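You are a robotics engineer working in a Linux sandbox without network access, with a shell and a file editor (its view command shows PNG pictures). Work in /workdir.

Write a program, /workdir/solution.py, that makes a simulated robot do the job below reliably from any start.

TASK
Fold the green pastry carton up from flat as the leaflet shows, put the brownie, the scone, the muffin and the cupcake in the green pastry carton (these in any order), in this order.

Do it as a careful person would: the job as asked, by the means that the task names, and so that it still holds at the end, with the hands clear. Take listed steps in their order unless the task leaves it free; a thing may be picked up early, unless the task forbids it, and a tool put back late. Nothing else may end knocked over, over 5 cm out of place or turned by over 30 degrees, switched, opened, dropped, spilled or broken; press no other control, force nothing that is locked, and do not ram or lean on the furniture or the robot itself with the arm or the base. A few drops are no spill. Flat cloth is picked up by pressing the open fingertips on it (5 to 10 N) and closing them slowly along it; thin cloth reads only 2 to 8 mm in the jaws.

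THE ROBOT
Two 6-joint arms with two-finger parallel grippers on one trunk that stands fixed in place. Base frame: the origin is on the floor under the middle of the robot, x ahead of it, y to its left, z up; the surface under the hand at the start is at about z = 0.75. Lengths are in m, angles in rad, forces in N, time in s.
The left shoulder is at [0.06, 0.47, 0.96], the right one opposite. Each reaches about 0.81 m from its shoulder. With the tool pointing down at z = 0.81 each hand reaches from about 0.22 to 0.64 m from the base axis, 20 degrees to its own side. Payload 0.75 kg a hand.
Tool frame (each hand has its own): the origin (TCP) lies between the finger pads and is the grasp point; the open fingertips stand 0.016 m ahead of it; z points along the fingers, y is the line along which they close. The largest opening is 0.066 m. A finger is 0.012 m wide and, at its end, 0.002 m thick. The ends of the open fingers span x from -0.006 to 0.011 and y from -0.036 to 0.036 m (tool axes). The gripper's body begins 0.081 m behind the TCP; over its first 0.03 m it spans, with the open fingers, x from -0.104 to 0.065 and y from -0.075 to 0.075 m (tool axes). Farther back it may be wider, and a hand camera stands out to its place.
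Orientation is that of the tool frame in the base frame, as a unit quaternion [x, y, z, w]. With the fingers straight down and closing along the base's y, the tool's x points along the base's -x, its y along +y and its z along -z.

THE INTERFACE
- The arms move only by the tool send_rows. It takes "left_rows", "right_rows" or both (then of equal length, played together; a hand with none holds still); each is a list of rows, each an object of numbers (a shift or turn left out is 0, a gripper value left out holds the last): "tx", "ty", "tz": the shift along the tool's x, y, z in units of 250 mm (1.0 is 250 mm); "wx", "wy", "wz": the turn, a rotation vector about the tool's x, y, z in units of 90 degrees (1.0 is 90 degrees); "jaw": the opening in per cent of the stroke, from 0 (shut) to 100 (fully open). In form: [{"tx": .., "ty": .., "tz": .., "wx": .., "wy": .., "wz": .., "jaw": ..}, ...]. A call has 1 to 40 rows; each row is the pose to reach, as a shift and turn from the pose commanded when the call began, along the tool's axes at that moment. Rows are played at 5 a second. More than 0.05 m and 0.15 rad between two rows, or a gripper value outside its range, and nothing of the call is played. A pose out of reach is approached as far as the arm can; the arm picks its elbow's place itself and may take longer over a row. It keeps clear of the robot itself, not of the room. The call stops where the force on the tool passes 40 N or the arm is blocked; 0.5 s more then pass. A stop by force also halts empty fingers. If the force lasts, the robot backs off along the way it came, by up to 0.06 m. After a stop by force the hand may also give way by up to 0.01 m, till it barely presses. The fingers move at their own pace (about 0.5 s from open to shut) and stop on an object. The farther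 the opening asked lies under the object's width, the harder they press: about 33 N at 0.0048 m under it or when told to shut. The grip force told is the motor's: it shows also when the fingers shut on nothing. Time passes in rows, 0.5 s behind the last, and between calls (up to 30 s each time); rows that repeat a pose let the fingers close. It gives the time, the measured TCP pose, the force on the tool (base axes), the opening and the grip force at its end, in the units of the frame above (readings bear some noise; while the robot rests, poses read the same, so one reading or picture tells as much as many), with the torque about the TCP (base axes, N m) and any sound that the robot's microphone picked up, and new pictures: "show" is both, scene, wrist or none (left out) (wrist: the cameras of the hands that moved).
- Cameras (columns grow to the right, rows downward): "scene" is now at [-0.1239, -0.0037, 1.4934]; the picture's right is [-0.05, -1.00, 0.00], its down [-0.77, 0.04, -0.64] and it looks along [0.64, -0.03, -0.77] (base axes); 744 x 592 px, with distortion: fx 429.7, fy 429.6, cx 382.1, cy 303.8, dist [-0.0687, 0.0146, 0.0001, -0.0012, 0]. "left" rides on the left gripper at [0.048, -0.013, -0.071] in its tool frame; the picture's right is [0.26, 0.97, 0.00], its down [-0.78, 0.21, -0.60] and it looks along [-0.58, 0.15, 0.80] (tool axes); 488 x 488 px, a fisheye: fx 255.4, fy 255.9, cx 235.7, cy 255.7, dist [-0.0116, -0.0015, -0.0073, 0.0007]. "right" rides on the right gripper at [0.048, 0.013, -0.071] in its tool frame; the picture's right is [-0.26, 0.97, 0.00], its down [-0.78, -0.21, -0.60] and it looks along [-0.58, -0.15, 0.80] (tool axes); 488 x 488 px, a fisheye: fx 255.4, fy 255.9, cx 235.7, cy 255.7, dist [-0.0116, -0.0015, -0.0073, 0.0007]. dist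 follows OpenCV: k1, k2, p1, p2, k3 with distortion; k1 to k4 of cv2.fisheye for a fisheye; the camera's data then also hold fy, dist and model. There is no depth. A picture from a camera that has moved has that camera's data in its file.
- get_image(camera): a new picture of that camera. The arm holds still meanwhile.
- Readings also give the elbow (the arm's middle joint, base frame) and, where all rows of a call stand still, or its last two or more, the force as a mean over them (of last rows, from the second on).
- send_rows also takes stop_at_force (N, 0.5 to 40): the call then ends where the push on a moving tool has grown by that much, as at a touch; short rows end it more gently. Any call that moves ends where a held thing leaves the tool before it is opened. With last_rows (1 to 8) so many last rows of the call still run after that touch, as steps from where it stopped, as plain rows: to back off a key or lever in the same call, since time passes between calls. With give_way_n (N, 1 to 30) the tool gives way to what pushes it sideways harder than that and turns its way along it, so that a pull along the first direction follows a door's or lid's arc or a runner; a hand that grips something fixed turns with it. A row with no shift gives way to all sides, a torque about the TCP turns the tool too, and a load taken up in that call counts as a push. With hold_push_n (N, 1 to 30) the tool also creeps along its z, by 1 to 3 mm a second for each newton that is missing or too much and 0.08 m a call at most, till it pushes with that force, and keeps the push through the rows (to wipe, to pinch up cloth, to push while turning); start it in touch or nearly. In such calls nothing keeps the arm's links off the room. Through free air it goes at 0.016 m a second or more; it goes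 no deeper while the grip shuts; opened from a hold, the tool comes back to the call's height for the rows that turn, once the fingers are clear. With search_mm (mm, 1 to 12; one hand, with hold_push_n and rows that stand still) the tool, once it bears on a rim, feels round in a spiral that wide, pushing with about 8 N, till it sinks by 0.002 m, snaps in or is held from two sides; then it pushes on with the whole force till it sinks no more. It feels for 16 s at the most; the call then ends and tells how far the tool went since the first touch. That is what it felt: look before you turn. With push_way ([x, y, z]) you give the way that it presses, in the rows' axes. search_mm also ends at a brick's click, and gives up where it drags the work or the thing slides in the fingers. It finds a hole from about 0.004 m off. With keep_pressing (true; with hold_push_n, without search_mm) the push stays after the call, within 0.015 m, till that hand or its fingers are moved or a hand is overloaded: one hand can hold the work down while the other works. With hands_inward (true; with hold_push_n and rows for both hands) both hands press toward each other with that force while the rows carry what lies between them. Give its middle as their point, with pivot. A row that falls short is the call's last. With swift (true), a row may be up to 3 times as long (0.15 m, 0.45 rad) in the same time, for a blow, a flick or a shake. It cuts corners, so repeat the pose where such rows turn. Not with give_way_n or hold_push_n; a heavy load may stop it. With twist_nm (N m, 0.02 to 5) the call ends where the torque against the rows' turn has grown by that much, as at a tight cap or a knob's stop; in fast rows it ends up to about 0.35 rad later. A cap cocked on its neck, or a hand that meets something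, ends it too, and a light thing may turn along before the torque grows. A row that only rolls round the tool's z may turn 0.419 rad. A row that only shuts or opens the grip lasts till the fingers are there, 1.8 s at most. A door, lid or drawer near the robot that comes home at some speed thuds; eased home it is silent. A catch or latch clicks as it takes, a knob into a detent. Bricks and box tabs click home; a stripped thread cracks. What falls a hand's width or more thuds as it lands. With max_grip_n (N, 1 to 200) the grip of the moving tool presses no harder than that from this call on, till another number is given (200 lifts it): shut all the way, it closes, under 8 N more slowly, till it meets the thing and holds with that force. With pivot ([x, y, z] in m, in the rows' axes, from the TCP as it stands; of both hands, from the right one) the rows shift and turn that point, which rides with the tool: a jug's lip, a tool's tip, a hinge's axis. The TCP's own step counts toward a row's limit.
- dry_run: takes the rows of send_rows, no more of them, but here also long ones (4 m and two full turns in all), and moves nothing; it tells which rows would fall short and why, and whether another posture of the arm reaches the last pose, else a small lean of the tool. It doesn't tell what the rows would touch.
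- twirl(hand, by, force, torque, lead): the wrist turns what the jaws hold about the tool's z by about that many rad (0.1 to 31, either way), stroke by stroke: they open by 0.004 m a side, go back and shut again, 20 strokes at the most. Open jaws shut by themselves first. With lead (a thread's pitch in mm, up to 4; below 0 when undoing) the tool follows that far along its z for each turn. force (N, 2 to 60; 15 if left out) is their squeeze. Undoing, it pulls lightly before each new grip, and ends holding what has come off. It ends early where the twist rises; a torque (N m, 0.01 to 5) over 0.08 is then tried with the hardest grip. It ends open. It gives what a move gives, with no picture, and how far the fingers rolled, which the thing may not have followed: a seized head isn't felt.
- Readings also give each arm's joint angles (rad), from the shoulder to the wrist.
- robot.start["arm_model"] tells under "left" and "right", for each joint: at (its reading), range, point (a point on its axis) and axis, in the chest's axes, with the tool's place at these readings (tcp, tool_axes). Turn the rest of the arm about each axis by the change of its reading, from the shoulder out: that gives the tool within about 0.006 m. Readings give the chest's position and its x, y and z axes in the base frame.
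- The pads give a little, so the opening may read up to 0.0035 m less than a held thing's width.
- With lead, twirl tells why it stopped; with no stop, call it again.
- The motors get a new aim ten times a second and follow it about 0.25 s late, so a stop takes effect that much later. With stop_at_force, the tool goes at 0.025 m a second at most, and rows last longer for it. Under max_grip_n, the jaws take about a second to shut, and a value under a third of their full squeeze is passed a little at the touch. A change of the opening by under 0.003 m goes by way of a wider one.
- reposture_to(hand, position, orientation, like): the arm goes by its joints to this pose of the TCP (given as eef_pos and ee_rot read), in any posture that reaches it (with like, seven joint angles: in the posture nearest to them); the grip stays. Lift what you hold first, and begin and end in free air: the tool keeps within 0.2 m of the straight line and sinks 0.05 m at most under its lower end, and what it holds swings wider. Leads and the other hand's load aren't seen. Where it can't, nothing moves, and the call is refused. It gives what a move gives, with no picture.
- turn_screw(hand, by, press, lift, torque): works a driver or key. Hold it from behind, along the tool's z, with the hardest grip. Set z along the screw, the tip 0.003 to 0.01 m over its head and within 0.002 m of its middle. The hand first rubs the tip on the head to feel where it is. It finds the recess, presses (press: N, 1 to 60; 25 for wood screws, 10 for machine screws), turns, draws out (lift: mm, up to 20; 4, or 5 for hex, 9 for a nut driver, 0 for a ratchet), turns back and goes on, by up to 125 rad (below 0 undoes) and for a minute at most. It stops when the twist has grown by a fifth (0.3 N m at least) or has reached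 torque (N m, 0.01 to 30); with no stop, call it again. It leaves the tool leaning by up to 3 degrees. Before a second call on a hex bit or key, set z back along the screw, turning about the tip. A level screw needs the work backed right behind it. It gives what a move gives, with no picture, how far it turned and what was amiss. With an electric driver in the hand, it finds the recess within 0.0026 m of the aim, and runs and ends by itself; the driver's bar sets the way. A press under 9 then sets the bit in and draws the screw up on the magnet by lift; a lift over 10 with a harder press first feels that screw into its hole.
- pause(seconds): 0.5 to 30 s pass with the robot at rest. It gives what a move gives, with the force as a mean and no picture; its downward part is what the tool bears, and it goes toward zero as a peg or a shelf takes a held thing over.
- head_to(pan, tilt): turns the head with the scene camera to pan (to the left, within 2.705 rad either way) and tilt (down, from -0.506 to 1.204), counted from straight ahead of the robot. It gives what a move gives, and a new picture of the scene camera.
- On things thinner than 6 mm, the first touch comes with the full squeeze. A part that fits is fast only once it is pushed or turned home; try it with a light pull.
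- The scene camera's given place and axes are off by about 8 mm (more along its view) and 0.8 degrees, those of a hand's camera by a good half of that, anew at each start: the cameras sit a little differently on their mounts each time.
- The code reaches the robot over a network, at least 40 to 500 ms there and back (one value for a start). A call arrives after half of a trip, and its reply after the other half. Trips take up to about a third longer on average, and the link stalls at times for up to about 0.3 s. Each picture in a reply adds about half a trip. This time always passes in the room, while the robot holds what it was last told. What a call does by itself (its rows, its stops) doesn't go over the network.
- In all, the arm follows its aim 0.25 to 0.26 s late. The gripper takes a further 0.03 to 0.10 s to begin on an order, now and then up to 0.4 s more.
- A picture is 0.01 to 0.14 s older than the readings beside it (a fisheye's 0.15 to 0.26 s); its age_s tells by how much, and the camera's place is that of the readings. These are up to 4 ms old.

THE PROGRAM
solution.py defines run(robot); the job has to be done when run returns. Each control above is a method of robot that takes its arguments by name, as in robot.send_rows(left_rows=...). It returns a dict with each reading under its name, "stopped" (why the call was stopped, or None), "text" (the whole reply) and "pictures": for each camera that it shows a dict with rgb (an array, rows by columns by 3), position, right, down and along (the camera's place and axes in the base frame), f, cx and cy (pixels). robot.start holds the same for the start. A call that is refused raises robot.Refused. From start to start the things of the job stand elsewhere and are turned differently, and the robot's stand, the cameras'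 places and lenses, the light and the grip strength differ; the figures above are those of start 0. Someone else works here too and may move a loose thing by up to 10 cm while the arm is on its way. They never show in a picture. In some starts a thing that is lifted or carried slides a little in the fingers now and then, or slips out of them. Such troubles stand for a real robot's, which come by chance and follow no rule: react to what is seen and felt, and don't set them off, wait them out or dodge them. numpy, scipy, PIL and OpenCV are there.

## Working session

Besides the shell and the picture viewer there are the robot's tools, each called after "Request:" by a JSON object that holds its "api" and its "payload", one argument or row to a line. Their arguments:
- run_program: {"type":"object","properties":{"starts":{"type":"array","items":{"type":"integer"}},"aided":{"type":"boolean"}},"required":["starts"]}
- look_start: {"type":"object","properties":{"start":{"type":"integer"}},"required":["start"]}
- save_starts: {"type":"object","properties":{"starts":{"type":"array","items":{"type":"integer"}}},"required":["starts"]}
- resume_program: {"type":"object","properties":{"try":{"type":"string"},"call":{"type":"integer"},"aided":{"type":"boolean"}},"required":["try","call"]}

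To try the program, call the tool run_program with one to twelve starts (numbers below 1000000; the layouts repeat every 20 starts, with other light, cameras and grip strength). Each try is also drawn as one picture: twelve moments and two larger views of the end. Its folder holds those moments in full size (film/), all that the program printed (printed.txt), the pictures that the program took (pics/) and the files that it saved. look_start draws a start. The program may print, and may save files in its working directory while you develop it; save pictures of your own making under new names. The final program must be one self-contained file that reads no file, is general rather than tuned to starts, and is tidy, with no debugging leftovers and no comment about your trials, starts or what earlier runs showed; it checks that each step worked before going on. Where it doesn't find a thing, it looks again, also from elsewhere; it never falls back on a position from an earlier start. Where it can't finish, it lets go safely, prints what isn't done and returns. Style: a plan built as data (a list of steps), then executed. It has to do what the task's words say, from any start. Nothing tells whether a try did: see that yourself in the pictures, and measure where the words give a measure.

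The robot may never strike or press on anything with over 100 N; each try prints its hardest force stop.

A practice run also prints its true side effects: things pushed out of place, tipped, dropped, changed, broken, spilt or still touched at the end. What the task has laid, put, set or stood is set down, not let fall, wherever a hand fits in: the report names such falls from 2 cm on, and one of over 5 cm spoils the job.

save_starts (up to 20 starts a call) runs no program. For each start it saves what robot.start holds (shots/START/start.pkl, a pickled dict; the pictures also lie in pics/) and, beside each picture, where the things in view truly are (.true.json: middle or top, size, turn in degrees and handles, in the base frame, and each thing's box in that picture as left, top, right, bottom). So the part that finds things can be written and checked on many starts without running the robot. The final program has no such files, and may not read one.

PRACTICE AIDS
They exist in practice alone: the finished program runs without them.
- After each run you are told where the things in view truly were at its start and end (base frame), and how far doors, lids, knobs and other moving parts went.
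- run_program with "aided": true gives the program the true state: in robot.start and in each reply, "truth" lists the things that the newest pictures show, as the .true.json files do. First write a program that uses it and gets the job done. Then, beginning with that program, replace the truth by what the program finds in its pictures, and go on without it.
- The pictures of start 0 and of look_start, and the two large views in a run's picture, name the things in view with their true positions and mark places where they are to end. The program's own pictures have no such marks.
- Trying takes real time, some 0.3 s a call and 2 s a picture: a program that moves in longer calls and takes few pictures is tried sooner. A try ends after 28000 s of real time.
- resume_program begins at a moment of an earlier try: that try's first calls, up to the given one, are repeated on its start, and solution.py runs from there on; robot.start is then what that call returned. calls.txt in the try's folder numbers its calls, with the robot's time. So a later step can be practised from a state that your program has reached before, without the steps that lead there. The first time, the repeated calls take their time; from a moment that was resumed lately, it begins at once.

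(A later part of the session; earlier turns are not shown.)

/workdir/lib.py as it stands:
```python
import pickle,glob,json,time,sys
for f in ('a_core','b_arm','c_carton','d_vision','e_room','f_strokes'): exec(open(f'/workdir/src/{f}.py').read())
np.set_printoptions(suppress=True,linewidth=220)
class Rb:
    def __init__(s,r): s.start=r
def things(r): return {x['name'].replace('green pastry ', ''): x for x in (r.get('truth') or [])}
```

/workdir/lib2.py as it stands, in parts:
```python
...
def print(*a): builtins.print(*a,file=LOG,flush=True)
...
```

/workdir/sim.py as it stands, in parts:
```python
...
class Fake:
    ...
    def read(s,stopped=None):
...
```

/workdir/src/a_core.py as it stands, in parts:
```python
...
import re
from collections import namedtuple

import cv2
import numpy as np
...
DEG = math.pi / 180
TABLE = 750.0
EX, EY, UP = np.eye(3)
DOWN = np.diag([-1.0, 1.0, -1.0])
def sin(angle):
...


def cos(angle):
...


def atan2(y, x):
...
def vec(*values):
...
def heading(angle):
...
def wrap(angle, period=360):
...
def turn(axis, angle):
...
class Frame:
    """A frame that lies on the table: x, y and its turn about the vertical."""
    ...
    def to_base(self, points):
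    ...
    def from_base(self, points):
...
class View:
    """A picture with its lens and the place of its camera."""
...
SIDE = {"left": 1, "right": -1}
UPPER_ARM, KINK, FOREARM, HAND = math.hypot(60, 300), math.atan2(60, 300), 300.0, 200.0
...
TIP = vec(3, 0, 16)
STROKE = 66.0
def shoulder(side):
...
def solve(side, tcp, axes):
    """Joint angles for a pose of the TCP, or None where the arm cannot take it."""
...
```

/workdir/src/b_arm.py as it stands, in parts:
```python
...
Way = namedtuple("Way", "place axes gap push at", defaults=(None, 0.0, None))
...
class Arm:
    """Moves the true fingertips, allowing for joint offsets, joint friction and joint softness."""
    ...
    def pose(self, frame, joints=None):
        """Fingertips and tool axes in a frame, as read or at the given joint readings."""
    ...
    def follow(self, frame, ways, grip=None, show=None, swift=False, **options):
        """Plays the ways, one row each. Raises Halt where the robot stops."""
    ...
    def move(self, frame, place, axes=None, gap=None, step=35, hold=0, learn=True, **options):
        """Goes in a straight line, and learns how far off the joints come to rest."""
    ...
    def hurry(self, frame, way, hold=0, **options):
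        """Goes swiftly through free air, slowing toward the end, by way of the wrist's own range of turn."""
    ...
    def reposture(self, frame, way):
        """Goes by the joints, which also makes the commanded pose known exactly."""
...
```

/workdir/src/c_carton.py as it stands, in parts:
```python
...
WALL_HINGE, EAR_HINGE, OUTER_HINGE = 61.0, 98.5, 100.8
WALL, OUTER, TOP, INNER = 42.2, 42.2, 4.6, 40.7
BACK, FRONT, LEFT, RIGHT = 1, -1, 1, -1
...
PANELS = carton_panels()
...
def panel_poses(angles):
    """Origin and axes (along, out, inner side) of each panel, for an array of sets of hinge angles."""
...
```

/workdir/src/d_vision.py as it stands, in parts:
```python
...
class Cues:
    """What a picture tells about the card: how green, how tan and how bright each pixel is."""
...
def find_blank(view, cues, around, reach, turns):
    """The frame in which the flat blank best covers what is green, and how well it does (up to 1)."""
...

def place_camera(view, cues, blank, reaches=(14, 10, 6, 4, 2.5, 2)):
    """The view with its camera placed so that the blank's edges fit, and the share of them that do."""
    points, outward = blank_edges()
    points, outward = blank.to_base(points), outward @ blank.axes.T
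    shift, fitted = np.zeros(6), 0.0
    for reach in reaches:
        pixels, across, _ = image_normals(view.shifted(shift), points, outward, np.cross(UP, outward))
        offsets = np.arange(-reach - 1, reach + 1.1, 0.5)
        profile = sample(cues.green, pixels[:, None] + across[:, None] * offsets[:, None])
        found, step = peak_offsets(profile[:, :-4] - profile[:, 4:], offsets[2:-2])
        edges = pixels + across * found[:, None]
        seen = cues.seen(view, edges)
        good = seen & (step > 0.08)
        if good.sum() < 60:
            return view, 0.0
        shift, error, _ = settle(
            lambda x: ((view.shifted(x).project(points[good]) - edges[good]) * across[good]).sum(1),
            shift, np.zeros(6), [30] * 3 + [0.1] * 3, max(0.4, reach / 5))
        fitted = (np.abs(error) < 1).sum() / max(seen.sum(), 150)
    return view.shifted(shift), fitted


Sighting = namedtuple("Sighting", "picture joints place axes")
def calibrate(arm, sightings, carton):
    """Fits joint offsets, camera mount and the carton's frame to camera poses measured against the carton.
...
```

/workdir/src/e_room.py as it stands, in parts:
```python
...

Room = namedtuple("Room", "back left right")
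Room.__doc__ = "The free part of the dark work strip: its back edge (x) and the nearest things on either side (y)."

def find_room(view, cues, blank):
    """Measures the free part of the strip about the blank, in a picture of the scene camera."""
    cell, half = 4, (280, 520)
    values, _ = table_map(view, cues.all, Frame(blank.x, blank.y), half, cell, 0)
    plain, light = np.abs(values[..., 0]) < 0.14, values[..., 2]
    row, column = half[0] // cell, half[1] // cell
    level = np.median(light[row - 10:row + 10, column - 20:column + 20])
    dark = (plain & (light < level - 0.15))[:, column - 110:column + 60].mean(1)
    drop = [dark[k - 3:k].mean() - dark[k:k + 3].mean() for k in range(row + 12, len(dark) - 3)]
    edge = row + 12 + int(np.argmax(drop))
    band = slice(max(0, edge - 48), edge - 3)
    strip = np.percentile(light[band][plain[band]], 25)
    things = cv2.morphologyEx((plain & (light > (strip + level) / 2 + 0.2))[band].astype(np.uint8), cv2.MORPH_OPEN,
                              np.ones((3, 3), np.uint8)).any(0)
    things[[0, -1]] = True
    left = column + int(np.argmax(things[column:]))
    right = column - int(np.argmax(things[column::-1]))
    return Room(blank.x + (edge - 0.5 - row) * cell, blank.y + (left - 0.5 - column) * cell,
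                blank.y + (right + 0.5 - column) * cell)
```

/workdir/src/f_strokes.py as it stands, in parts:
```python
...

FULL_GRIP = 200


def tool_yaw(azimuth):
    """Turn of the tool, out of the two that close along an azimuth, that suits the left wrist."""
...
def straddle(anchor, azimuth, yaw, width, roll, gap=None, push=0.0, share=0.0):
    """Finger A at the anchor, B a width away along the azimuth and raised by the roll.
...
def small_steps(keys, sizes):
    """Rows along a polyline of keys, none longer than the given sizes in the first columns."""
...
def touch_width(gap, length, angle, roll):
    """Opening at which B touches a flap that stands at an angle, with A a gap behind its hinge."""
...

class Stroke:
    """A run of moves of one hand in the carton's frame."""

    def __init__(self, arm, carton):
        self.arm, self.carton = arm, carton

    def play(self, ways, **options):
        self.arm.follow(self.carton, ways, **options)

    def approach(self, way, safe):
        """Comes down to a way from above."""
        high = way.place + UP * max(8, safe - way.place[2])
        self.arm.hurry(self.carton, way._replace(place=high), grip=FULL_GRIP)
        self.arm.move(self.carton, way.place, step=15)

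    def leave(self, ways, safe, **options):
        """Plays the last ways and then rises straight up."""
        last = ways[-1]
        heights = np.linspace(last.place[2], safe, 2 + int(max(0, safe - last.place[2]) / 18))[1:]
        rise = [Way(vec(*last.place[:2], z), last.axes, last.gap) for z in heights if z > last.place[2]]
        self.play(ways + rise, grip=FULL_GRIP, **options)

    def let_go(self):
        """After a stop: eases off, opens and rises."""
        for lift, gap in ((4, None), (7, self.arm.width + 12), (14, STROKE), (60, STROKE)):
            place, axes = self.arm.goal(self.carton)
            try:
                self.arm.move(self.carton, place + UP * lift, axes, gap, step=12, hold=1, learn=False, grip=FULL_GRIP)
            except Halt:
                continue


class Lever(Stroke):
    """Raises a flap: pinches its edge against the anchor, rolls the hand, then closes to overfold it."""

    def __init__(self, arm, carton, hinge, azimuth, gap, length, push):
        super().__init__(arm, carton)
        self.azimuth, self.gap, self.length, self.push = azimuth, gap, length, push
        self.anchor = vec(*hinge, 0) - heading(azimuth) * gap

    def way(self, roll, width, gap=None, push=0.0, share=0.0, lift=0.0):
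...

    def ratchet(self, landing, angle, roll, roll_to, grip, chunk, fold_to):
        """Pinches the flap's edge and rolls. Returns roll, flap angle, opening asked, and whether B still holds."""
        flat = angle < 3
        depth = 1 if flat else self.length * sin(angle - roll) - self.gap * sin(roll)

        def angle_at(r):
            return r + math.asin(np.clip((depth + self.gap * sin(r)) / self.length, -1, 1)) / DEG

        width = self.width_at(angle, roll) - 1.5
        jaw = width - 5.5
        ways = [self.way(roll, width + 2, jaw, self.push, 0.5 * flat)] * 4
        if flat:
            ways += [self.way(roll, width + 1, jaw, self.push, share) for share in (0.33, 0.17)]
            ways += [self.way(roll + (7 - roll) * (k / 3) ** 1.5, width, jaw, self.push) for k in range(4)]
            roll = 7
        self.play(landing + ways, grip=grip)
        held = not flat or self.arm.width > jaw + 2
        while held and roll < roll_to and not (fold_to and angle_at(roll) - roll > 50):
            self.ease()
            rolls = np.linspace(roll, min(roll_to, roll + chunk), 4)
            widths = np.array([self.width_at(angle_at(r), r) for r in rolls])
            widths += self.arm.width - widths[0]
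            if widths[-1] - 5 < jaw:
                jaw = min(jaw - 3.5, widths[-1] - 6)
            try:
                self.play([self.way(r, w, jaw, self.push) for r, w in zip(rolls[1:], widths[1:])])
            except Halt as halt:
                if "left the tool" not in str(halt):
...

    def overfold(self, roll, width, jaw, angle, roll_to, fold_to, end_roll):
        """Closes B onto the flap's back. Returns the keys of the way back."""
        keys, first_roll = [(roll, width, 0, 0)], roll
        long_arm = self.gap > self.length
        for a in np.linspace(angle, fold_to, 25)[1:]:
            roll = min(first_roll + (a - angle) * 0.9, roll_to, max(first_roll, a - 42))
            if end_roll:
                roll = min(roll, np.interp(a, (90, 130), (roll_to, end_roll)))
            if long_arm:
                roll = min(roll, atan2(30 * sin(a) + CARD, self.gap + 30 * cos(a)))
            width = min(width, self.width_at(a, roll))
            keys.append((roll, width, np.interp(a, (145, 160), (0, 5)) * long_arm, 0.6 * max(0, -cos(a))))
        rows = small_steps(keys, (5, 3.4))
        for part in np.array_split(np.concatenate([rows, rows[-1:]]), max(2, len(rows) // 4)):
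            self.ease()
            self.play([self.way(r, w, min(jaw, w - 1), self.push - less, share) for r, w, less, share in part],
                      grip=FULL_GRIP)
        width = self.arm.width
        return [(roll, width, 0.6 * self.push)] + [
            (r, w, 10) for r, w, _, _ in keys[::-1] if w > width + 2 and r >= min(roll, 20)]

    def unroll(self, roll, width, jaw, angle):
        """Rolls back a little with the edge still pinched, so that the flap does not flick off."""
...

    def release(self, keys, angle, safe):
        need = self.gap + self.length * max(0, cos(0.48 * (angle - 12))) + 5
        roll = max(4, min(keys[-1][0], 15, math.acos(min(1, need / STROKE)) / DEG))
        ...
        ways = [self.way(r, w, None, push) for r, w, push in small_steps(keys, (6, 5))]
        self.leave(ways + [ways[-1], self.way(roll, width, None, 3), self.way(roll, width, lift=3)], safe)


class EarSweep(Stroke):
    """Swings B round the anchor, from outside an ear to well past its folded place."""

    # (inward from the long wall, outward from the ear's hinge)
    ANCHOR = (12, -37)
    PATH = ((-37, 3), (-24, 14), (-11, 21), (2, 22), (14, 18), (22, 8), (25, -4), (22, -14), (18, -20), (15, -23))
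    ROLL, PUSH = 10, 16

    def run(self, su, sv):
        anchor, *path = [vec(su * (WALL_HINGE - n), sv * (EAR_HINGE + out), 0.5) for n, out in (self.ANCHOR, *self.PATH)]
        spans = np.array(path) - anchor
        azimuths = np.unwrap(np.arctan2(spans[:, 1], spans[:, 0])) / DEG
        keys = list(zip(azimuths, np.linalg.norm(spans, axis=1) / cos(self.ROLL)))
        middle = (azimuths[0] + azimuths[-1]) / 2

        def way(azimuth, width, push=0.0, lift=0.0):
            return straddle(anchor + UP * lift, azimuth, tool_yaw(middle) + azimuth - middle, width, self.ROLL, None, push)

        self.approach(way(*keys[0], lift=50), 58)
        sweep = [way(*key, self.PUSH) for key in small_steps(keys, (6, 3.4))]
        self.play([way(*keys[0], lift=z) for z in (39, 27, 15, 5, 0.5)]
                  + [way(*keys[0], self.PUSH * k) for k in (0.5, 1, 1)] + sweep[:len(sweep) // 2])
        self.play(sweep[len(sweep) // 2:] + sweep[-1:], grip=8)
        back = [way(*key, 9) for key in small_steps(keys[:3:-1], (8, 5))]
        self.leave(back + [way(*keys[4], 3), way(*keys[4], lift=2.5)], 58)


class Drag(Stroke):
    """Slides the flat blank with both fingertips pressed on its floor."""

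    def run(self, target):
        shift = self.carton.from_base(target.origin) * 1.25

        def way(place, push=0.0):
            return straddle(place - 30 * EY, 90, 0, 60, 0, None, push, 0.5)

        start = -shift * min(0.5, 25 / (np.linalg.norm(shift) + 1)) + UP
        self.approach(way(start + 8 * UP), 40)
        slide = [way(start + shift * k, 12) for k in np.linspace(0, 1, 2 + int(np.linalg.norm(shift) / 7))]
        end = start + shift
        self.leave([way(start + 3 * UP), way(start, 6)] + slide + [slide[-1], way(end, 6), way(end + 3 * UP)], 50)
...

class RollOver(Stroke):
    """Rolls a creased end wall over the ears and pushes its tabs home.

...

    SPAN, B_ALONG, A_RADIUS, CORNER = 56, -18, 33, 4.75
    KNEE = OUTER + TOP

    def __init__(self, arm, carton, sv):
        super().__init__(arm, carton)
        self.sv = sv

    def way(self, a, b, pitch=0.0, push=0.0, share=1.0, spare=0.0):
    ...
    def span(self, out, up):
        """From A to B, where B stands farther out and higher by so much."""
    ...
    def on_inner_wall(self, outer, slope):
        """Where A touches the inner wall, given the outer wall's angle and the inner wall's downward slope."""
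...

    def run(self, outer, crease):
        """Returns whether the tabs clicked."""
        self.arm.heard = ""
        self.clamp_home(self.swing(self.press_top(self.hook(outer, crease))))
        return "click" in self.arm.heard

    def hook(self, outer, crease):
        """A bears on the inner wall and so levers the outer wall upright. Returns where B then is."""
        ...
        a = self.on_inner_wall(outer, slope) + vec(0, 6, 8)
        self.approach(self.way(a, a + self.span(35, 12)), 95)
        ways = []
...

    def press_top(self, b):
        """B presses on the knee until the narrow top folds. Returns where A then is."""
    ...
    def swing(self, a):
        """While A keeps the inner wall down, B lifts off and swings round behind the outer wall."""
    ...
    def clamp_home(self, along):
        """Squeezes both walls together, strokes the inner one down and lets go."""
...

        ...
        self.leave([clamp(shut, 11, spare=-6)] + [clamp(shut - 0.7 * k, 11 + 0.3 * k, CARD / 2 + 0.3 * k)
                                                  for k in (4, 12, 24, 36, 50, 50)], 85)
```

```bash
cd /workdir/src && python3 - <<'E'
s=open('f_strokes.py').read()
def rep(a,b,n=1):
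    global s
    assert s.count(a)>=1,a
    s=s.replace(a,b) if n==0 else s.replace(a,b,n)
rep('FULL_GRIP = 200\n','FULL_GRIP, SAFE = 200, 88\n')
i=s.index('class Stroke:'); j=s.index('    def let_go')
s=s[:i]+'''class Stroke:
    """A run of moves of one hand in the carton's frame. Its envelope is the ways that need the most room."""

    def perform(self, arm, carton):
        """Returns whether the stroke ran to its end."""
        self.arm, self.carton = arm, carton
        try:
            self.run()
        except Halt:
            self.let_go()
            return False
        return True

    def play(self, ways, **options):
        self.arm.follow(self.carton, ways, **options)

    def approach(self, way):
        """Comes down to a way from above."""
        high = way.place + UP * max(8, SAFE - way.place[2])
        self.arm.hurry(self.carton, way._replace(place=high), grip=FULL_GRIP)
        self.arm.move(self.carton, way.place, step=15, hold=1)

    def leave(self, ways):
        """Plays the last ways and then rises straight up."""
        last = ways[-1]
        heights = np.linspace(last.place[2], SAFE, 2 + int(max(0, SAFE - last.place[2]) / 18))[1:]
        rise = [Way(vec(*last.place[:2], z), last.axes, last.gap) for z in heights if z > last.place[2]]
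        self.play(ways + rise, grip=FULL_GRIP)

'''+s[j:]
rep('(14, STROKE), (60, STROKE))','(14, STROKE), (70, STROKE))')
i=s.index('class Lever(Stroke):'); j=s.index('    def ratchet')
s=s[:i]+'''@dataclass
class Lever(Stroke):
    """Raises a flap: pinches its edge against the anchor, rolls the hand, then closes to overfold it."""

    hinge: tuple
    azimuth: float
    gap: float
    length: float
    angle: float
    roll_to: float
    fold_to: float = None
    end_roll: float = None
    push: float = 16
    grip: float = 6
    spare: float = 4
    hover: float = 48
    chunk: float = 14

    def way(self, roll, width, gap=None, push=0.0, share=0.0, lift=0.0):
        anchor = vec(*self.hinge, 0.5 + 2 * sin(max(roll, 0)) + lift) - heading(self.azimuth) * self.gap
        return straddle(anchor, self.azimuth, tool_yaw(self.azimuth), width, roll, gap, push, share)

    def width_at(self, angle, roll):
        return touch_width(self.gap, self.length, angle, roll)

    def opening(self):
        return min(STROKE - 0.5, self.gap + max(0, self.length * cos(self.angle)) + self.spare + 5 * (self.angle > 80))

    def envelope(self):
        return [self.way(0, self.opening()), self.way(0, self.opening(), lift=SAFE), self.way(self.roll_to, 35)]

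    def ease(self):
        self.push = max(11, self.push - 0.7 * max(0, np.linalg.norm(self.arm.force) - 26))

    def run(self):
        angle, width = self.angle, self.opening()
        roll, share = (-1.5, 0.5) if angle < 3 else (3, 0)
        self.approach(self.way(roll, width, lift=self.hover))
        landing = [self.way(roll, width, lift=z) for z in np.linspace(self.hover, 0.5, 2 + int(self.hover / 9))[1:]]
        landing += [self.way(roll, width, None, self.push * k, share) for k in (0.3, 0.7, 1, 1)]
        held, jaw = False, width
        if angle < 40:
            roll, angle, jaw, held = self.ratchet(landing, angle, roll)
            width = self.arm.width
        else:
            self.play(landing)
        keys = [(roll, width, 0.6 * self.push)]
        if self.fold_to and angle - roll > (46 if held else 24):
            keys = self.overfold(roll, width, jaw, angle)
            angle = self.fold_to
        elif held:
            keys = self.unroll(roll, width, jaw, angle)
        self.release(keys, angle)

'''+s[j:]
rep('def ratchet(self, landing, angle, roll, roll_to, grip, chunk, fold_to):','def ratchet(self, landing, angle, roll):')
rep('self.play(landing + ways, grip=grip)','self.play(landing + ways, grip=self.grip)')
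rep('while held and roll < roll_to and not (fold_to and angle_at(roll) - roll > 50):','while held and roll < self.roll_to and not (self.fold_to and angle_at(roll) - roll > 50):')
rep('min(roll_to, roll + chunk)','min(self.roll_to, roll + self.chunk)')
rep('def overfold(self, roll, width, jaw, angle, roll_to, fold_to, end_roll):','def overfold(self, roll, width, jaw, angle):')
rep('np.linspace(angle, fold_to, 25)','np.linspace(angle, self.fold_to, 25)')
rep('* 0.9, roll_to, max','* 0.9, self.roll_to, max')
rep('''            if end_roll:
                roll = min(roll, np.interp(a, (90, 130), (roll_to, end_roll)))''','''            if self.end_roll:
                roll = min(roll, np.interp(a, (90, 130), (self.roll_to, self.end_roll)))''')
rep('def release(self, keys, angle, safe):','def release(self, keys, angle):')
rep('self.way(roll, width, lift=3)], safe)','self.way(roll, width, lift=3)])')
i=s.index('class EarSweep(Stroke):'); j=s.index('class RollOver')
s=s[:i]+'''class EarSweep(Stroke):
    """Swings B round the anchor, from outside an ear to well past its folded place."""

    # (inward from the long wall, outward from the ear's hinge)
    ANCHOR = (12, -37)
    PATH = ((-37, 3), (-24, 14), (-11, 21), (2, 22), (14, 18), (22, 8), (25, -4), (22, -14), (18, -20), (15, -23))
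    ROLL, PUSH = 10, 16

    def __init__(self, su, sv):
        self.anchor, *path = [vec(su * (WALL_HINGE - n), sv * (EAR_HINGE + out), 0.5)
                              for n, out in (self.ANCHOR, *self.PATH)]
        spans = np.array(path) - self.anchor
        azimuths = np.unwrap(np.arctan2(spans[:, 1], spans[:, 0])) / DEG
        self.keys = list(zip(azimuths, np.linalg.norm(spans, axis=1) / cos(self.ROLL)))
        middle = (azimuths[0] + azimuths[-1]) / 2
        self.twist = tool_yaw(middle) - middle

    def way(self, azimuth, width, push=0.0, lift=0.0):
        return straddle(self.anchor + UP * lift, azimuth, azimuth + self.twist, width, self.ROLL, None, push)

    def envelope(self):
        return [self.way(*key) for key in self.keys] + [self.way(*self.keys[0], lift=SAFE)]

    def run(self):
        first = self.keys[0]
        self.approach(self.way(*first, lift=50))
        sweep = [self.way(*key, self.PUSH) for key in small_steps(self.keys, (6, 3.4))]
        self.play([self.way(*first, lift=z) for z in (39, 27, 15, 5, 0.5)]
                  + [self.way(*first, self.PUSH * k) for k in (0.5, 1, 1)] + sweep[:len(sweep) // 2])
        self.play(sweep[len(sweep) // 2:] + sweep[-1:], grip=8)
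        back = [self.way(*key, 9) for key in small_steps(self.keys[:3:-1], (8, 5))]
        self.leave(back + [self.way(*self.keys[4], 3), self.way(*self.keys[4], lift=2.5)])


@dataclass
class Drag(Stroke):
    """Slides the flat blank with both fingertips pressed on its floor."""

    target: Frame

    def way(self, place, push=0.0):
        return straddle(place - 30 * EY, 90, 0, 60, 0, None, push, 0.5)

    def envelope(self):
        return [self.way(UP)]

    def run(self):
        shift = self.carton.from_base(self.target.origin) * 1.25
        start = -shift * min(0.5, 25 / (np.linalg.norm(shift) + 1)) + UP
        end = start + shift
        self.approach(self.way(start + 8 * UP))
        slide = [self.way(start + shift * k, 12) for k in np.linspace(0, 1, 2 + int(np.linalg.norm(shift) / 7))]
        self.leave([self.way(start + 3 * UP), self.way(start, 6)] + slide
                   + [slide[-1], self.way(end, 6), self.way(end + 3 * UP)])


@dataclass
class Carry(Stroke):
    """Clamps a long wall, which also stands it upright, and slides the carton to a target frame."""

    target: Frame
    su: int
    angle: float

    def envelope(self):
        lean = max(0, WALL * cos(self.angle))
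        return [Way(vec(self.su * (WALL_HINGE + lean / 2), 0, z), turn(UP, -90) @ DOWN, 24 + lean) for z in (24, SAFE)]

    def run(self):
        aside, axes, wide = self.envelope()[0][:3]
        clamp = vec(self.su * WALL_HINGE, 0, 24)
        self.approach(Way(aside + 28 * UP, axes, wide))
        ways = [Way(aside + UP * z, axes, wide) for z in (18, 8, 0)]
        ways += [Way(aside + (clamp - aside) * k, axes, wide * (1 - k)) for k in (0.3, 0.6, 1, 1, 1)]
        shift, yaw = self.carton.from_base(self.target.origin), wrap(self.target.yaw - self.carton.yaw)
        for k in np.linspace(0, 1, 2 + int(max(np.linalg.norm(shift) / 12, abs(yaw) / 4))):
            ways.append(Way(turn(UP, yaw * k) @ clamp + shift * k + 0.5 * UP, turn(UP, yaw * k) @ axes, 0))
        self.play(ways + ways[-1:], grip=FULL_GRIP)
        self.leave([ways[-1]._replace(gap=gap) for gap in (12, 26, 26)])


@dataclass
'''+s[j:]
rep('''    SPAN, B_ALONG, A_RADIUS, CORNER = 56, -18, 33, 4.75
    KNEE = OUTER + TOP

    def __init__(self, arm, carton, sv):
        super().__init__(arm, carton)
        self.sv = sv
''','''    sv: int
    outer: float
    crease: float

    SPAN, B_ALONG, A_RADIUS, CORNER = 56, -18, 33, 4.75
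    KNEE = OUTER + TOP
''')
rep('''    def run(self, outer, crease):
        """Returns whether the tabs clicked."""
        self.arm.heard = ""
        self.clamp_home(self.swing(self.press_top(self.hook(outer, crease))))
        return "click" in self.arm.heard
''','''    def envelope(self):
        a = self.on_inner_wall(self.outer, self.outer + self.crease - 180) + vec(0, 6, 8)
        low = self.on_inner_wall(83, 45)
        return [self.way(a, a + self.span(35, 12)), self.way(low, low + self.span(27, 21), 19),
                self.way(low, low + self.span(56, 0)), self.way(low - 10 * UP, low + self.span(56, 0) - 10 * UP)]

    def run(self):
        self.arm.heard = ""
        self.clamp_home(self.swing(self.press_top(self.hook(self.outer, self.crease))))
''')
rep('self.approach(self.way(a, a + self.span(35, 12)), 95)','self.approach(self.way(a, a + self.span(35, 12)))')
rep('for k in (4, 12, 24, 36, 50, 50)], 85)','for k in (4, 12, 24, 36, 50, 50)])')
open('f_strokes.py','w').write(s)

s=open('a_core.py').read()
rep('from collections import namedtuple\n','from collections import namedtuple\nfrom dataclasses import dataclass\n')
open('a_core.py','w').write(s)

s=open('c_carton.py').read()
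s+='''

def panel_corners(angles):
    """The corners of all panels at one set of hinge angles."""
    poses = panel_poses(angles)
    return np.concatenate([poses[name][0] + np.array(panel.outline) @ poses[name][1][0, :, :2].T
                           for name, panel in PANELS.items()])
'''
open('c_carton.py','w').write(s)

s=open('e_room.py').read()
i=s.index('Room = namedtuple'); j=s.index('def find_room')
s=s[:i]+'''def hull(way):
    """Points round the fingers, the gripper's body, its camera and the wrist."""
    half = (STROKE if way.gap is None else way.gap) / 2
    points = [(a * (5 + 0.3 * h), b * (half + 2 + 0.42 * h), -h) for h in (0, 12, 40, 70) for a in (1, -1) for b in (1, -1)]
    for xs, ys, zs in (((-22, 18), (-75, 75), (-97, -121)), ((62,), (-35, 35), (-71, -101)),
                       ((-107,), (-25, 25), (-95, -146)), ((-50, 50), (-50, 50), (-216,))):
        points += [(x, y, z) for x in xs for y in ys for z in zs]
    return way.place + np.array(points) @ way.axes.T


@dataclass
class Room:
    """The free part of the dark work strip: its back edge (x) and the nearest things on either side (y)."""

    back: float
    left: float
    right: float

    DEPTH, REACH = 270, 597

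    def slack(self, frame, ways, shifts, card=(), side="left"):
        """For each shift of the frame, by how much hand and card keep clear of everything and within reach."""
        dx, dy = np.atleast_2d(shifts).T
        x, y, z = (frame.to_base(np.concatenate([hull(way) for way in ways] + list(card))) - UP * TABLE).T
        margins = [self.left - 4 - y.max() - dy]
        if z.min() < 76:
            margins += [self.back + 16 - x[z < 76].max() - dx,
                        (y + np.interp(z, (14, 20, 60, 76), (0, 15, 15, 200))).min() + dy - self.right]
        if len(card):
            margins.append(frame.x + dx - 85 - (self.back - self.DEPTH))
        for way in ways:
            tip, axes = frame.to_base(way.place), frame.axes @ way.axes
            wrist = tip - axes[:, 2] * (HAND + TIP[2]) - shoulder(side)
            margins.append(self.REACH - np.sqrt((wrist[0] + dx) ** 2 + (wrist[1] + dy) ** 2 + wrist[2] ** 2))
            if way.place[2] < 100:
                nearest = np.interp(abs(axes[0, 1]), (0, 0.7), (216, 236)) + 120 * max(0, axes[0, 2])
                margins.append(tip[0] + dx - nearest)
        return np.min(margins, 0)

    def best_shift(self, frame, ways, enough, card=(), side="left"):
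        """The shortest shift of the frame that gives enough slack, or else the most, and that slack."""
        shifts = np.mgrid[-160:161:4, -300:301:4].reshape(2, -1).T
        slack = self.slack(frame, ways, shifts, card, side)
        best = np.argmax(np.minimum(slack, enough) - 0.02 * np.linalg.norm(shifts, axis=1))
        return shifts[best], slack[best]

    def fit_in(self, frame, way, side="left"):
        """A way through free air, shifted as little as it needs to be clear and within reach."""
        shift = self.best_shift(frame, [way], 12, side=side)[0]
        return way._replace(place=way.place + vec(*shift, 0) @ frame.axes)


'''+s[j:]
open('e_room.py','w').write(s)

s=open('d_vision.py').read()
rep('def place_camera(view, cues, blank, reaches=(14, 10, 6, 4, 2.5, 2)):','def place_camera(view, cues, blank, spread=(30, 0.1), reaches=(14, 10, 6, 4, 2.5, 2)):')
rep('[30] * 3 + [0.1] * 3','np.repeat(spread, 3)')
open('d_vision.py','w').write(s)
E
cat > g_job.py <<'E'


# ------------------------------------------------------------------ the job

BASE = Frame()
PARKED = {side: Way(vec(330, 520 * sign, 300 if side == "left" else 260), DOWN) for side, sign in SIDE.items()}
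CAMERA_SEAT, CAMERA_LOOK = vec(45, -13, -87), vec(-0.32, 0.08, 0.89)
# Turn of the tool, direction and size of its lean, and the camera's distance.
CALIBRATION_VIEWS = ((0, 0, 0, 230), (0, 0, -20, 210), (-60, 90, 25, 220), (-120, 0, 0, 210), (-90, 0, 25, 200),
                     (-90, 90, -25, 210), (-170, 0, 0, 220), (0, 90, 20, 190), (60, 0, -10, 210), (0, 0, 0, 180))


class Unfinished(Exception):
    """A step of the plan cannot be done."""


class Job:
    """The robot, and what it knows of the table and the carton."""

    def __init__(self, robot):
        self.robot = robot
        self.arms = {side: Arm(robot, side) for side in SIDE}
        self.arm = self.arms["left"]
        self.carton, self.angles, self.room = None, dict.fromkeys(PANELS, 0.0), None
        self.viewed, self.latched = None, set()

    def park(self, side):
        self.arms[side].reposture(BASE, PARKED[side])

    def find_flat(self):
        """The blank in a picture of the scene camera, with the arms out of the way."""
        for side in ("right", "left"):
            self.park(side)
        for pan, tilt in ((0.0, 0.7), (0.35, 0.8), (-0.2, 0.9)):
            picture = self.robot.head_to(pan=pan, tilt=tilt)["pictures"]["scene"]
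            view, cues = View(picture), Cues(picture)
            blank, score = find_blank(view, cues, Frame(380, 200), (160, 240), range(-60, 61, 3))
            if score > 0.55:
                return view, cues, blank
        raise Unfinished("the flat carton is not to be seen")

    def calibrate_left(self):
        """Looks at the flat blank from many sides, which tells where the fingertips truly are."""
        arm, sightings = self.arm, []
        for yaw, azimuth, lean, distance in CALIBRATION_VIEWS:
            axes = turn(np.cross(heading(azimuth), UP), lean) @ turn(UP, yaw) @ DOWN
            place = -axes @ (CAMERA_LOOK / np.linalg.norm(CAMERA_LOOK) * distance + CAMERA_SEAT)
            frame = Frame(self.carton.x, self.carton.y)
            way = self.room.fit_in(frame, Way(vec(*place[:2], max(place[2], 104)), axes, STROKE))
            try:
                arm.hurry(frame, way, hold=2, show="wrist")
            except Halt:
                continue
            picture = arm.reply["pictures"]["left"]
            cues, view = Cues(picture, "left"), arm.view(picture, arm.joints)
            for reach, turns in ((60, 12), (140, 36)):
                blank, score = find_blank(view, cues, self.carton, (reach, reach), range(-turns, turns + 1, 3))
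                placed, fitted = place_camera(view, cues, blank)
                if fitted > 0.5:
                    sightings.append(Sighting(picture, arm.joints, blank.from_base(placed.place), blank.axes.T @ placed.axes))
                    self.carton = calibrate(arm, sightings, blank)[0]
                    break
        if len(sightings) < 5:
            raise Unfinished("the hand's camera does not see the flat carton well")

    def look(self, su, sv):
        """Looks down on one side of the carton and brings what is known of it up to date."""
        if self.viewed == (su, sv):
            return
        axes = turn(UP, {(BACK, 0): -180, (FRONT, 0): 0, (0, LEFT): -90, (0, RIGHT): 90}[su, sv]) @ DOWN
        way = Way(vec(85 * su, 130 * sv, 200) - axes @ CAMERA_SEAT, axes, STROKE)
        self.arm.hurry(self.carton, self.room.fit_in(self.carton, way), hold=2, show="wrist", grip=FULL_GRIP)
        self.measure(self.arm.reply["pictures"]["left"], su, sv)
        self.viewed = su, sv

    def card(self):
        return [panel_corners(list(self.angles.values()))]

    def slack(self, stroke, frame=None):
        return self.room.slack(frame or self.carton, stroke.envelope(), (0, 0))[0]

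    def perform(self, stroke):
        self.viewed = None
        return stroke.perform(self.arm, self.carton)

    def make_room(self, strokes, insist):
        """Returns the stroke that has the most room, or slides the carton to where one has and returns None."""
        best = max(strokes, key=self.slack)
        walls = [su for su in (FRONT, BACK) if self.angles["wall", su] > 65]
        if self.slack(best) > (-8 if insist else 2) and (insist or not walls or abs(self.carton.yaw) < 12):
            return best
        frame = Frame(self.carton.x, self.carton.y, 0 if walls else self.carton.yaw)
        options = [self.room.best_shift(frame, stroke.envelope(), 20, self.card()) for stroke in strokes]
        shift, slack = max(options, key=lambda option: min(option[1], 12) - 0.05 * np.linalg.norm(option[0]))
        if np.linalg.norm(shift) < 6 and abs(frame.yaw - self.carton.yaw) < 4:
            return best
        self.slide(Frame(frame.x + shift[0], frame.y + shift[1], frame.yaw))
        return None

    def slide(self, target):
        """Moves the carton by a wall that stands, or else by its floor."""
        carries = [Carry(target, su, self.angles["wall", su]) for su in (FRONT, BACK) if self.angles["wall", su] > 65]
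        carries = [(min(self.slack(carry), self.slack(carry, target), 10), carry) for carry in carries]
        slack, stroke = max(carries, key=lambda pair: pair[0], default=(-100, None))
        if slack < -8:
            target = Frame(target.x, target.y, self.carton.yaw)
            stroke = Drag(target)
        if self.perform(stroke):
            self.carton = target


# ------------------------------------------------------------------- steps

NAMES = {(BACK, 0): "back", (FRONT, 0): "front", (0, LEFT): "left", (0, RIGHT): "right"}


class Survey:
    text = "find the flat carton"

    def carry_out(self, job):
        view, cues, seen = job.find_flat()
        job.carton, job.room = seen, find_room(view, cues, seen)
        job.calibrate_left()
        if np.linalg.norm(job.carton.origin - seen.origin) > 35:
            view, cues, seen = job.find_flat()
        room, (dx, dy, _) = find_room(view, cues, seen), job.carton.origin - seen.origin
        job.room = Room(room.back + dx, room.left + dy, room.right + dy)


class Fold:
    """Looks, and strokes again, until a flap stands as it should."""

    tries = 10

    def carry_out(self, job):
        slides = tries = 0
        while True:
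            job.look(*self.side)
            if self.done(job.angles, job, tries):
                return
            if tries == self.tries or slides > 4:
                raise Unfinished("the flap does not stay up")
            stroke = job.make_room(self.strokes(job.angles, tries), insist=slides > 2)
            if stroke is None:
                slides += 1
            else:
                self.perform(job, stroke)
                slides, tries = 0, tries + 1

    def perform(self, job, stroke):
        job.perform(stroke)


class RaiseWall(Fold):
    """A flat wall is first lifted by one of its ears, whose crease is the weaker."""

    tries = 14

    def __init__(self, su):
        self.su, self.side, self.text = su, (su, 0), f"raise the {NAMES[su, 0]} wall"

    def done(self, angles, job, tries):
        return angles["wall", self.su] > 84

    def strokes(self, angles, tries):
        su, azimuth, wall = self.su, 90 - 90 * self.su, angles["wall", self.su]
        if wall >= 12:
            gap = min(45, 62 - WALL * cos(wall))
            fold_to = np.interp(gap, (20, 30, 35, 40, 43), (122, 140, 150, 155, 160))
            return [Lever((su * WALL_HINGE, 0), azimuth, gap, WALL, wall, 34, fold_to, push=17, grip=7, spare=3.5, chunk=11)]
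        ears = {sv: angles["ear", su, sv] for sv in (LEFT, RIGHT)}
        if max(ears.values()) < 12:
            return [Lever((su * 77, sv * EAR_HINGE), 90 * sv, 5, 57, max(ear, 0) * (wall < 3), 42, grip=5, chunk=18, hover=30)
                    for sv, ear in ears.items()]
        return [Lever((su * WALL_HINGE, sv * (EAR_HINGE + 31 * cos(ear))), azimuth, 21, math.hypot(38.5, 27 * sin(ear)),
                      atan2(27 * sin(ear), 38.5) + wall, 35, push=18, hover=35, chunk=18)
                for sv, ear in ears.items() if ear >= 12]


class FoldEar(Fold):
    tries = 4

    def __init__(self, su, sv):
        self.su, self.sv, self.side = su, sv, (0, sv)
        self.text = f"fold in the {NAMES[0, sv]} {NAMES[su, 0]} ear"

    def done(self, angles, job, tries):
        return angles["ear", self.su, self.sv] > (68 if tries < 3 else 60)

    def strokes(self, angles, tries):
        return [EarSweep(self.su, self.sv)]


def crease_of(angles, sv):
    return angles["top", sv] + angles["inner", sv]


class CreaseInner(Fold):
    def __init__(self, sv):
        self.sv, self.side, self.text = sv, (0, sv), f"crease the {NAMES[0, sv]} inner wall"

    def done(self, angles, job, tries):
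        return crease_of(angles, self.sv) > (68 if tries < 5 else 60)

    def strokes(self, angles, tries):
        sv, crease = self.sv, crease_of(angles, self.sv)
        hinge = (0, sv * (OUTER_HINGE + OUTER + TOP))
        if crease < 12:
            return [Lever(hinge, 90 * sv, 21, INNER, crease, 36, grip=5, chunk=16, hover=45)]
        return [Lever(hinge, 90 * sv, min(32, 61 - 42 * cos(crease)), 42, crease, 28 if crease < 40 else 17, 152, 17,
                      grip=5, spare=6)]


class RaiseOuter(Fold):
    def __init__(self, sv):
        self.sv, self.side, self.text = sv, (0, sv), f"raise the {NAMES[0, sv]} end wall"

    def done(self, angles, job, tries):
        return angles["outer", self.sv] > (54 if tries < 5 else 48)

    def strokes(self, angles, tries):
        sv, outer = self.sv, angles["outer", self.sv]
        hinge, length = (0, sv * OUTER_HINGE), 47.3
        if outer < 10:
            return [Lever(hinge, 90 * sv, 7, length, outer, 36, grip=7, spare=11, hover=60)]
        gap = min(30, 61 - length * cos(outer))
        return [Lever(hinge, 90 * sv, gap, length, outer, 34, 103 + 0.3 * (gap - 15), grip=7, hover=60, chunk=11)]


class StandWall(Fold):
    """Folding an ear leaves its wall leaning outward, and the ear too far from the middle."""

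    tries = 3

    def __init__(self, su, sv):
        self.su, self.side, self.text = su, (0, sv), f"stand the {NAMES[su, 0]} wall upright"

    def done(self, angles, job, tries):
        return angles["wall", self.su] > (85 if tries < 2 else 78)

    def strokes(self, angles, tries):
        su = self.su
        return [Lever((su * WALL_HINGE, 0), 90 - 90 * su, 22, WALL, angles["wall", su], 6, 91 + 8 * tries, push=11, spare=8)]


class RollEnd(Fold):
    tries = 2

    def __init__(self, sv):
        self.sv, self.side, self.text = sv, (0, sv), f"roll the {NAMES[0, sv]} end over and lock it"

    def done(self, angles, job, tries):
        return self.sv in job.latched and crease_of(angles, self.sv) > 165

    def strokes(self, angles, tries):
        return [RollOver(self.sv, angles["outer", self.sv], crease_of(angles, self.sv))]

    def perform(self, job, stroke):
        job.perform(stroke)
        if "click" in job.arm.heard:
            job.latched.add(self.sv)


PLAN = [
    Survey(),
    RaiseWall(BACK), RaiseWall(FRONT),
    FoldEar(BACK, LEFT), FoldEar(FRONT, LEFT), FoldEar(BACK, RIGHT), FoldEar(FRONT, RIGHT),
    CreaseInner(RIGHT), RaiseOuter(RIGHT), StandWall(BACK, RIGHT), StandWall(FRONT, RIGHT), RollEnd(RIGHT),
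    CreaseInner(LEFT), RaiseOuter(LEFT), StandWall(BACK, LEFT), StandWall(FRONT, LEFT), RollEnd(LEFT),
]
E
cat > dev.py <<'E'


# ---- development aids
import builtins, pickle, time, traceback, os
np.set_printoptions(suppress=True, linewidth=200, precision=1)
LOG = open('log.txt', 'w'); FINE = open('fine.txt', 'w')
def log(*a): builtins.print(*a, file=LOG, flush=True); fine(*a)
def fine(*a): builtins.print(*a, file=FINE, flush=True)
def things(r): return {x['name'].replace('green pastry ', ''): x for x in (r.get('truth') or [])}
def true_name(key):
    fb = {1: 'back', -1: 'front'}; lr = {1: 'left', -1: 'right'}
    if key[0] == 'wall': return 'carton %s wall' % fb[key[1]]
    if key[0] == 'ear': return 'carton %s %s ear' % (lr[key[2]], fb[key[1]])
    return 'carton %s %s' % (lr[key[1]], {'outer': 'outer wall', 'top': 'wall top', 'inner': 'inner wall'}[key[0]])
def true_frame(T):
    c = T.get('carton')
    if c is None: return None
    P, Q = [vec(0, 0)], [np.array(c['centre'][:2]) * 1e3]; yaws = [wrap(c['yaw'] + 90, 180)]
    for key, p in ((('wall', 1), (61, 0)), (('wall', -1), (-61, 0)), (('outer', 1), (0, 100.8)), (('outer', -1), (0, -100.8))):
        t = T.get(true_name(key))
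        if t: P.append(vec(*p)); Q.append(np.array(t['pivot'][:2]) * 1e3); yaws.append(wrap(atan2(t['axis'][1], t['axis'][0]) + 90 * (key[0] == 'wall'), 180))
    P, Q = np.array(P), np.array(Q)
    f = least_squares(lambda x: np.r_[((P @ turn(UP, x[2])[:2, :2].T + x[:2] - Q) / 0.3).ravel(), (np.array(yaws[:2]) - x[2]) / 0.3], [*Q[0], yaws[0]])
    return Frame(*f.x)
def show_angles(a):
    g = lambda *k: '/'.join('?' if a.get(x) is None else '%.0f' % a[x] for x in k)
    return 'W %s L e%s o%s R e%s o%s' % (g(('wall', 1), ('wall', -1)), *[s for sv in (1, -1) for s in (g(('ear', 1, sv), ('ear', -1, sv)), g(('outer', sv), ('top', sv), ('inner', sv)))])
class Spy:
    """wraps the robot: counts calls, logs"""
    def __init__(s, robot):
        s.robot = robot; s.start = robot.start; s.Refused = robot.Refused; s.calls = 0; s.last = robot.start; s.truth = things(robot.start); s.fresh = s.truth; s.t0 = time.time(); s.job = None; s.map = None
    def angles(s, T=None):
        T = s.fresh if T is None else T
        return {k: T[true_name(k)]['now'] for k in PANELS if true_name(k) in T}
    def frame(s):
        f = true_frame(s.fresh)
        if f is None or s.map is None: return f
        t0, c0 = s.map
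        return Frame(*c0.to_base(t0.from_base(f.origin))[:2], f.yaw + c0.yaw - t0.yaw)
    def __getattr__(s, name):
        def call(**k):
            s.calls += 1
            try: r = getattr(s.robot, name)(**k)
            except s.Refused as e: log('REFUSED', name, str(e)[:300]); raise
            if 'time_s' in r: s.last = r
            s.fresh = things(r); s.truth.update(s.fresh)
            extra = [l for l in r['text'].split('\n') if not (l.startswith(('left_', 'right_', 'time_s', 'chest', 'head', 'truth')) or 'joints allow' in l)]
            if extra: log('  TEXT #%d' % s.calls, [e[:160] for e in extra])
            j = s.job
            side = 'right' if 'right_rows' in k else 'left'
            if j and j.carton and name == 'send_rows':
                arm = j.arms[side]; old = arm.reply; arm.reply = r
                p, R = arm.pose(j.carton); w = arm.width; f = s.frame()
                d = '' if f is None else 'c%.0f,%.0f,%.0f' % (*j.carton.from_base(f.origin)[:2], f.yaw - j.carton.yaw)
                fine('   #%d n%d t%.0f' % (s.calls, len(k[side + '_rows']), r['time_s']), p - R[:, 1] * w / 2, p + R[:, 1] * w / 2, 'w%.1f g%.0f F%s' % (w, r[side + '_gripper_force'], ','.join('%.0f' % x for x in arm.force)), show_angles(s.angles()), d)
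                arm.reply = old
            return r
        return call
def brief(stroke):
    if isinstance(stroke, Lever): return 'Lever(%.0f,%.0f az%.0f gap%.0f a%.0f r%.0f f%s)' % (*stroke.hinge, stroke.azimuth, stroke.gap, stroke.angle, stroke.roll_to, stroke.fold_to and round(stroke.fold_to))
    if hasattr(stroke, 'target'): return '%s(%.0f,%.0f,%.0f %s)' % (type(stroke).__name__, stroke.target.x, stroke.target.y, stroke.target.yaw, getattr(stroke, 'su', ''))
    return type(stroke).__name__
_perform = Job.perform
def perform(job, stroke):
    log(' #%d t%.0f' % (job.robot.calls, job.robot.last['time_s']), brief(stroke), 'slack %.0f' % job.slack(stroke))
    job.last_stroke = brief(stroke)
    return _perform(job, stroke)
Job.perform = perform
def save_state(job, tag, **more):
    spy = job.robot
    state = dict(calls=spy.calls, carton=(job.carton.x, job.carton.y, job.carton.yaw), angles=dict(job.angles), room=(job.room.back, job.room.left, job.room.right), latched=set(job.latched),
                 arms={k: {n: getattr(a, n) for n in ('offsets', 'mount', 'bias', 'drift', 'aim', 'jaw', 'command')} for k, a in job.arms.items()},
                 map=spy.map and [(f.x, f.y, f.yaw) for f in spy.map], truth=spy.fresh, known=dict(spy.truth), stroke=getattr(job, 'last_stroke', None), **more)
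    pickle.dump(state, open('%s_%04d.pkl' % (tag, spy.calls), 'wb'))
def aided_measure(job, picture, su, sv):
    spy = job.robot; before = dict(carton=(job.carton.x, job.carton.y, job.carton.yaw), angles=dict(job.angles))
    f = spy.frame()
    if f is not None: job.carton = f
    job.angles.update(spy.angles())
    log('    at %.0f,%.0f,%.0f' % (job.carton.x, job.carton.y, job.carton.yaw), show_angles(spy.angles()))
    save_state(job, 'look', picture=picture, joints=job.arm.joints, side=(su, sv), before=before)
def dev_run(robot, steps, job=None):
    spy = job.robot if job else Spy(robot)
    job = spy.job = job or Job(spy)
    for step in steps:
        log('==', step.text, '#%d t%.0f real %.0f' % (spy.calls, spy.last['time_s'], time.time() - spy.t0))
        try: step.carry_out(job)
        except (Unfinished, Halt) as e: log('FAILED', repr(e)); break
        except Exception: log(traceback.format_exc()); break
        if isinstance(step, Survey):
            f = true_frame(spy.fresh)
            if f: spy.map = (f, job.carton)
            log('  cal', job.arm.offsets / DEG, job.arm.mount[:3], 'carton %.1f %.1f %.1f' % (job.carton.x, job.carton.y, job.carton.yaw), f and 'true %.1f %.1f %.1f' % (f.x, f.y, f.yaw), 'room %.0f %.0f %.0f' % (job.room.back, job.room.left, job.room.right))
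    log('end #%d t%.0f real %.0f' % (spy.calls, spy.last['time_s'], time.time() - spy.t0))
E
cat > x3.py <<'E'
Job.measure = aided_measure
def run(robot): dev_run(robot, PLAN[:3])
E
cd ..; sh b.sh a_core.py b_arm.py c_carton.py d_vision.py e_room.py f_strokes.py g_job.py dev.py x3.py; sed -i "s/'f_strokes')/'f_strokes','g_job')/" lib.py
cat > /tmp/p.py <<'E'
exec(open('lib.py').read())
# envelopes: feasible windows
room=Room(441,500,0); ang=dict.fromkeys(PANELS,0.0)
def win(st,name):
    f=Frame(0,0,0); sh=np.mgrid[200:460:2,0:500:2].reshape(2,-1).T; s=room.slack(f,st.envelope(),sh); ok=sh[s>0]
    print(name,type(st).__name__,ok.min(0),ok.max(0), all(solve('left',Frame(330,250).to_base(w.place)-w.axes@TIP,w.axes) is not None for w in st.envelope()))
for su in (1,-1):
    a=dict(ang)
    for st in RaiseWall(su).strokes(a,0): win(st,'earend%d'%su)
    a['ear',su,1]=a['ear',su,-1]=20
    for st in RaiseWall(su).strokes(a,0): win(st,'earedge%d'%su)
    for w in (22,70):
        a['wall',su]=w; win(RaiseWall(su).strokes(a,0)[0],'wall%d'%su)
    for sv in (1,-1): win(EarSweep(su,sv),'ear%d %d'%(su,sv))
    win(Carry(None,su,80),'carry')
for sv in (1,-1):
    a=dict(ang); win(CreaseInner(sv).strokes(a,0)[0],'inner%d'%sv); a['inner',sv]=30; win(CreaseInner(sv).strokes(a,0)[0],'inner'); win(RaiseOuter(sv).strokes(a,0)[0],'outer'); win(RollOver(sv,56,70),'roll')
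E
python3 /tmp/p.py
```

```text
earend1 Lever [200  16] [272 294] True
earend1 Lever [200 168] [272 420] True
earedge1 Lever [252   0] [322 306] True
earedge1 Lever [252 140] [322 498] True
wall1 Lever [252  12] [320 432] True
wall1 Lever [274  12] [346 432] True
ear1 1 EarSweep [200   0] [338 344] True
ear1 -1 EarSweep [200 124] [338 462] True
carry Carry [200   0] [356 432] True
earend-1 Lever [294  16] [426 294] True
earend-1 Lever [294 168] [426 420] True
earedge-1 Lever [308   0] [380 306] True
earedge-1 Lever [308 140] [380 498] True
wall-1 Lever [308  12] [378 432] True
wall-1 Lever [284  12] [356 432] True
ear-1 1 EarSweep [310   0] [456 326] True
ear-1 -1 EarSweep [310 124] [456 466] True
carry Carry [302   0] [458 432] True
inner1 Lever [218   0] [348 260] True
inner Lever [218   0] [430 264] True
outer Lever [218   0] [348 294] True
roll RollOver [238   0] [406 282] True
inner-1 Lever [218 200] [348 468] True
inner Lever [218 196] [430 488] True
outer Lever [218 168] [348 436] True
roll RollOver [238 142] [406 426] True
```

```bash
cd /workdir/src && python3 - <<'E'
def edit(f,*pairs):
    s=open(f).read()
    for a,b in pairs:
        assert a in s,a
        s=s.replace(a,b,1)
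    open(f,'w').write(s)
edit('f_strokes.py',('    chunk: float = 14\n','    chunk: float = 14\n    twist: float = 0\n'),
 ('return straddle(anchor, self.azimuth, tool_yaw(self.azimuth), width, roll, gap, push, share)','return straddle(anchor, self.azimuth, tool_yaw(self.azimuth) + self.twist, width, roll, gap, push, share)'))
edit('g_job.py',('''            return [Lever((su * 77, sv * EAR_HINGE), 90 * sv, 5, 57, max(ear, 0) * (wall < 3), 42, grip=5, chunk=18, hover=30)
                    for sv, ear in ears.items()]''','''            return [Lever((su * 77, sv * EAR_HINGE), 90 * sv, 5, 57, max(ear, 0) * (wall < 3), 40, grip=5, chunk=18,
                          hover=30, twist=-180 * (su == BACK)) for sv, ear in ears.items()]'''))
E
cat > /workdir/ed.py <<'E'
def edit(f,*pairs):
    f='/workdir/src/'+f; s=open(f).read()
    for a,b in pairs:
        assert a in s,a
        s=s.replace(a,b,1)
    open(f,'w').write(s)
E
cd ..; python3 /tmp/p.py | head -2; cat > /tmp/q.py <<'E'
exec(open('lib.py').read())
ang=dict.fromkeys(PANELS,0.0)
for st in RaiseWall(1).strokes(ang,0):
  for x,y,p in ((287,125,7),(405,247,26),(333,318,-9),(440,225,5),(421,205,-23),(314,277,-23),(410,129,21)):
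    f=Frame(x,y,p); o=[]
    for w in st.envelope():
        ax=f.axes@w.axes; q=solve('left',f.to_base(w.place)-ax@TIP,ax); o.append(None if q is None else np.round(q[[3,5]],1))
    print(x,y,p,o)
E
python3 /tmp/q.py
```

```text
earend1 Lever [200  14] [316 294] True
earend1 Lever [200 168] [316 424] True
287 125 7 [array([-0. ,  2.4]), array([-0. ,  2.4]), array([0.4, 2. ])]
405 247 26 [array([-0. ,  2.5]), array([-0. ,  2.5]), array([0.4, 2. ])]
333 318 -9 [None, None, array([0.8, 2.2])]
440 225 5 [array([-0. ,  2.8]), array([-0. ,  2.8]), array([0.6, 2.3])]
421 205 -23 [None, None, array([0.7, 2.6])]
314 277 -23 [array([ 0., -3.]), array([ 0., -3.]), array([0.8, 2.3])]
410 129 21 [array([-0. ,  2.3]), array([-0. ,  2.3]), array([0.3, 2. ])]
287 125 7 [array([-0.,  2.]), array([-0.,  2.]), array([-1.3, -2.9])]
405 247 26 [array([-0. ,  2.1]), array([-0. ,  2.1]), array([-1.3, -2.9])]
333 318 -9 [array([-0. ,  2.6]), array([-0. ,  2.6]), array([-1.1, -2.4])]
440 225 5 [array([-0. ,  2.4]), array([-0. ,  2.4]), array([-1., -3.])]
421 205 -23 [array([-0. ,  2.7]), array([-0. ,  2.7]), array([-0.8, -2.8])]
314 277 -23 [array([-0. ,  2.7]), array([-0. ,  2.7]), array([-1. , -2.4])]
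410 129 21 [None, None, array([-0.9,  2.9])]
```

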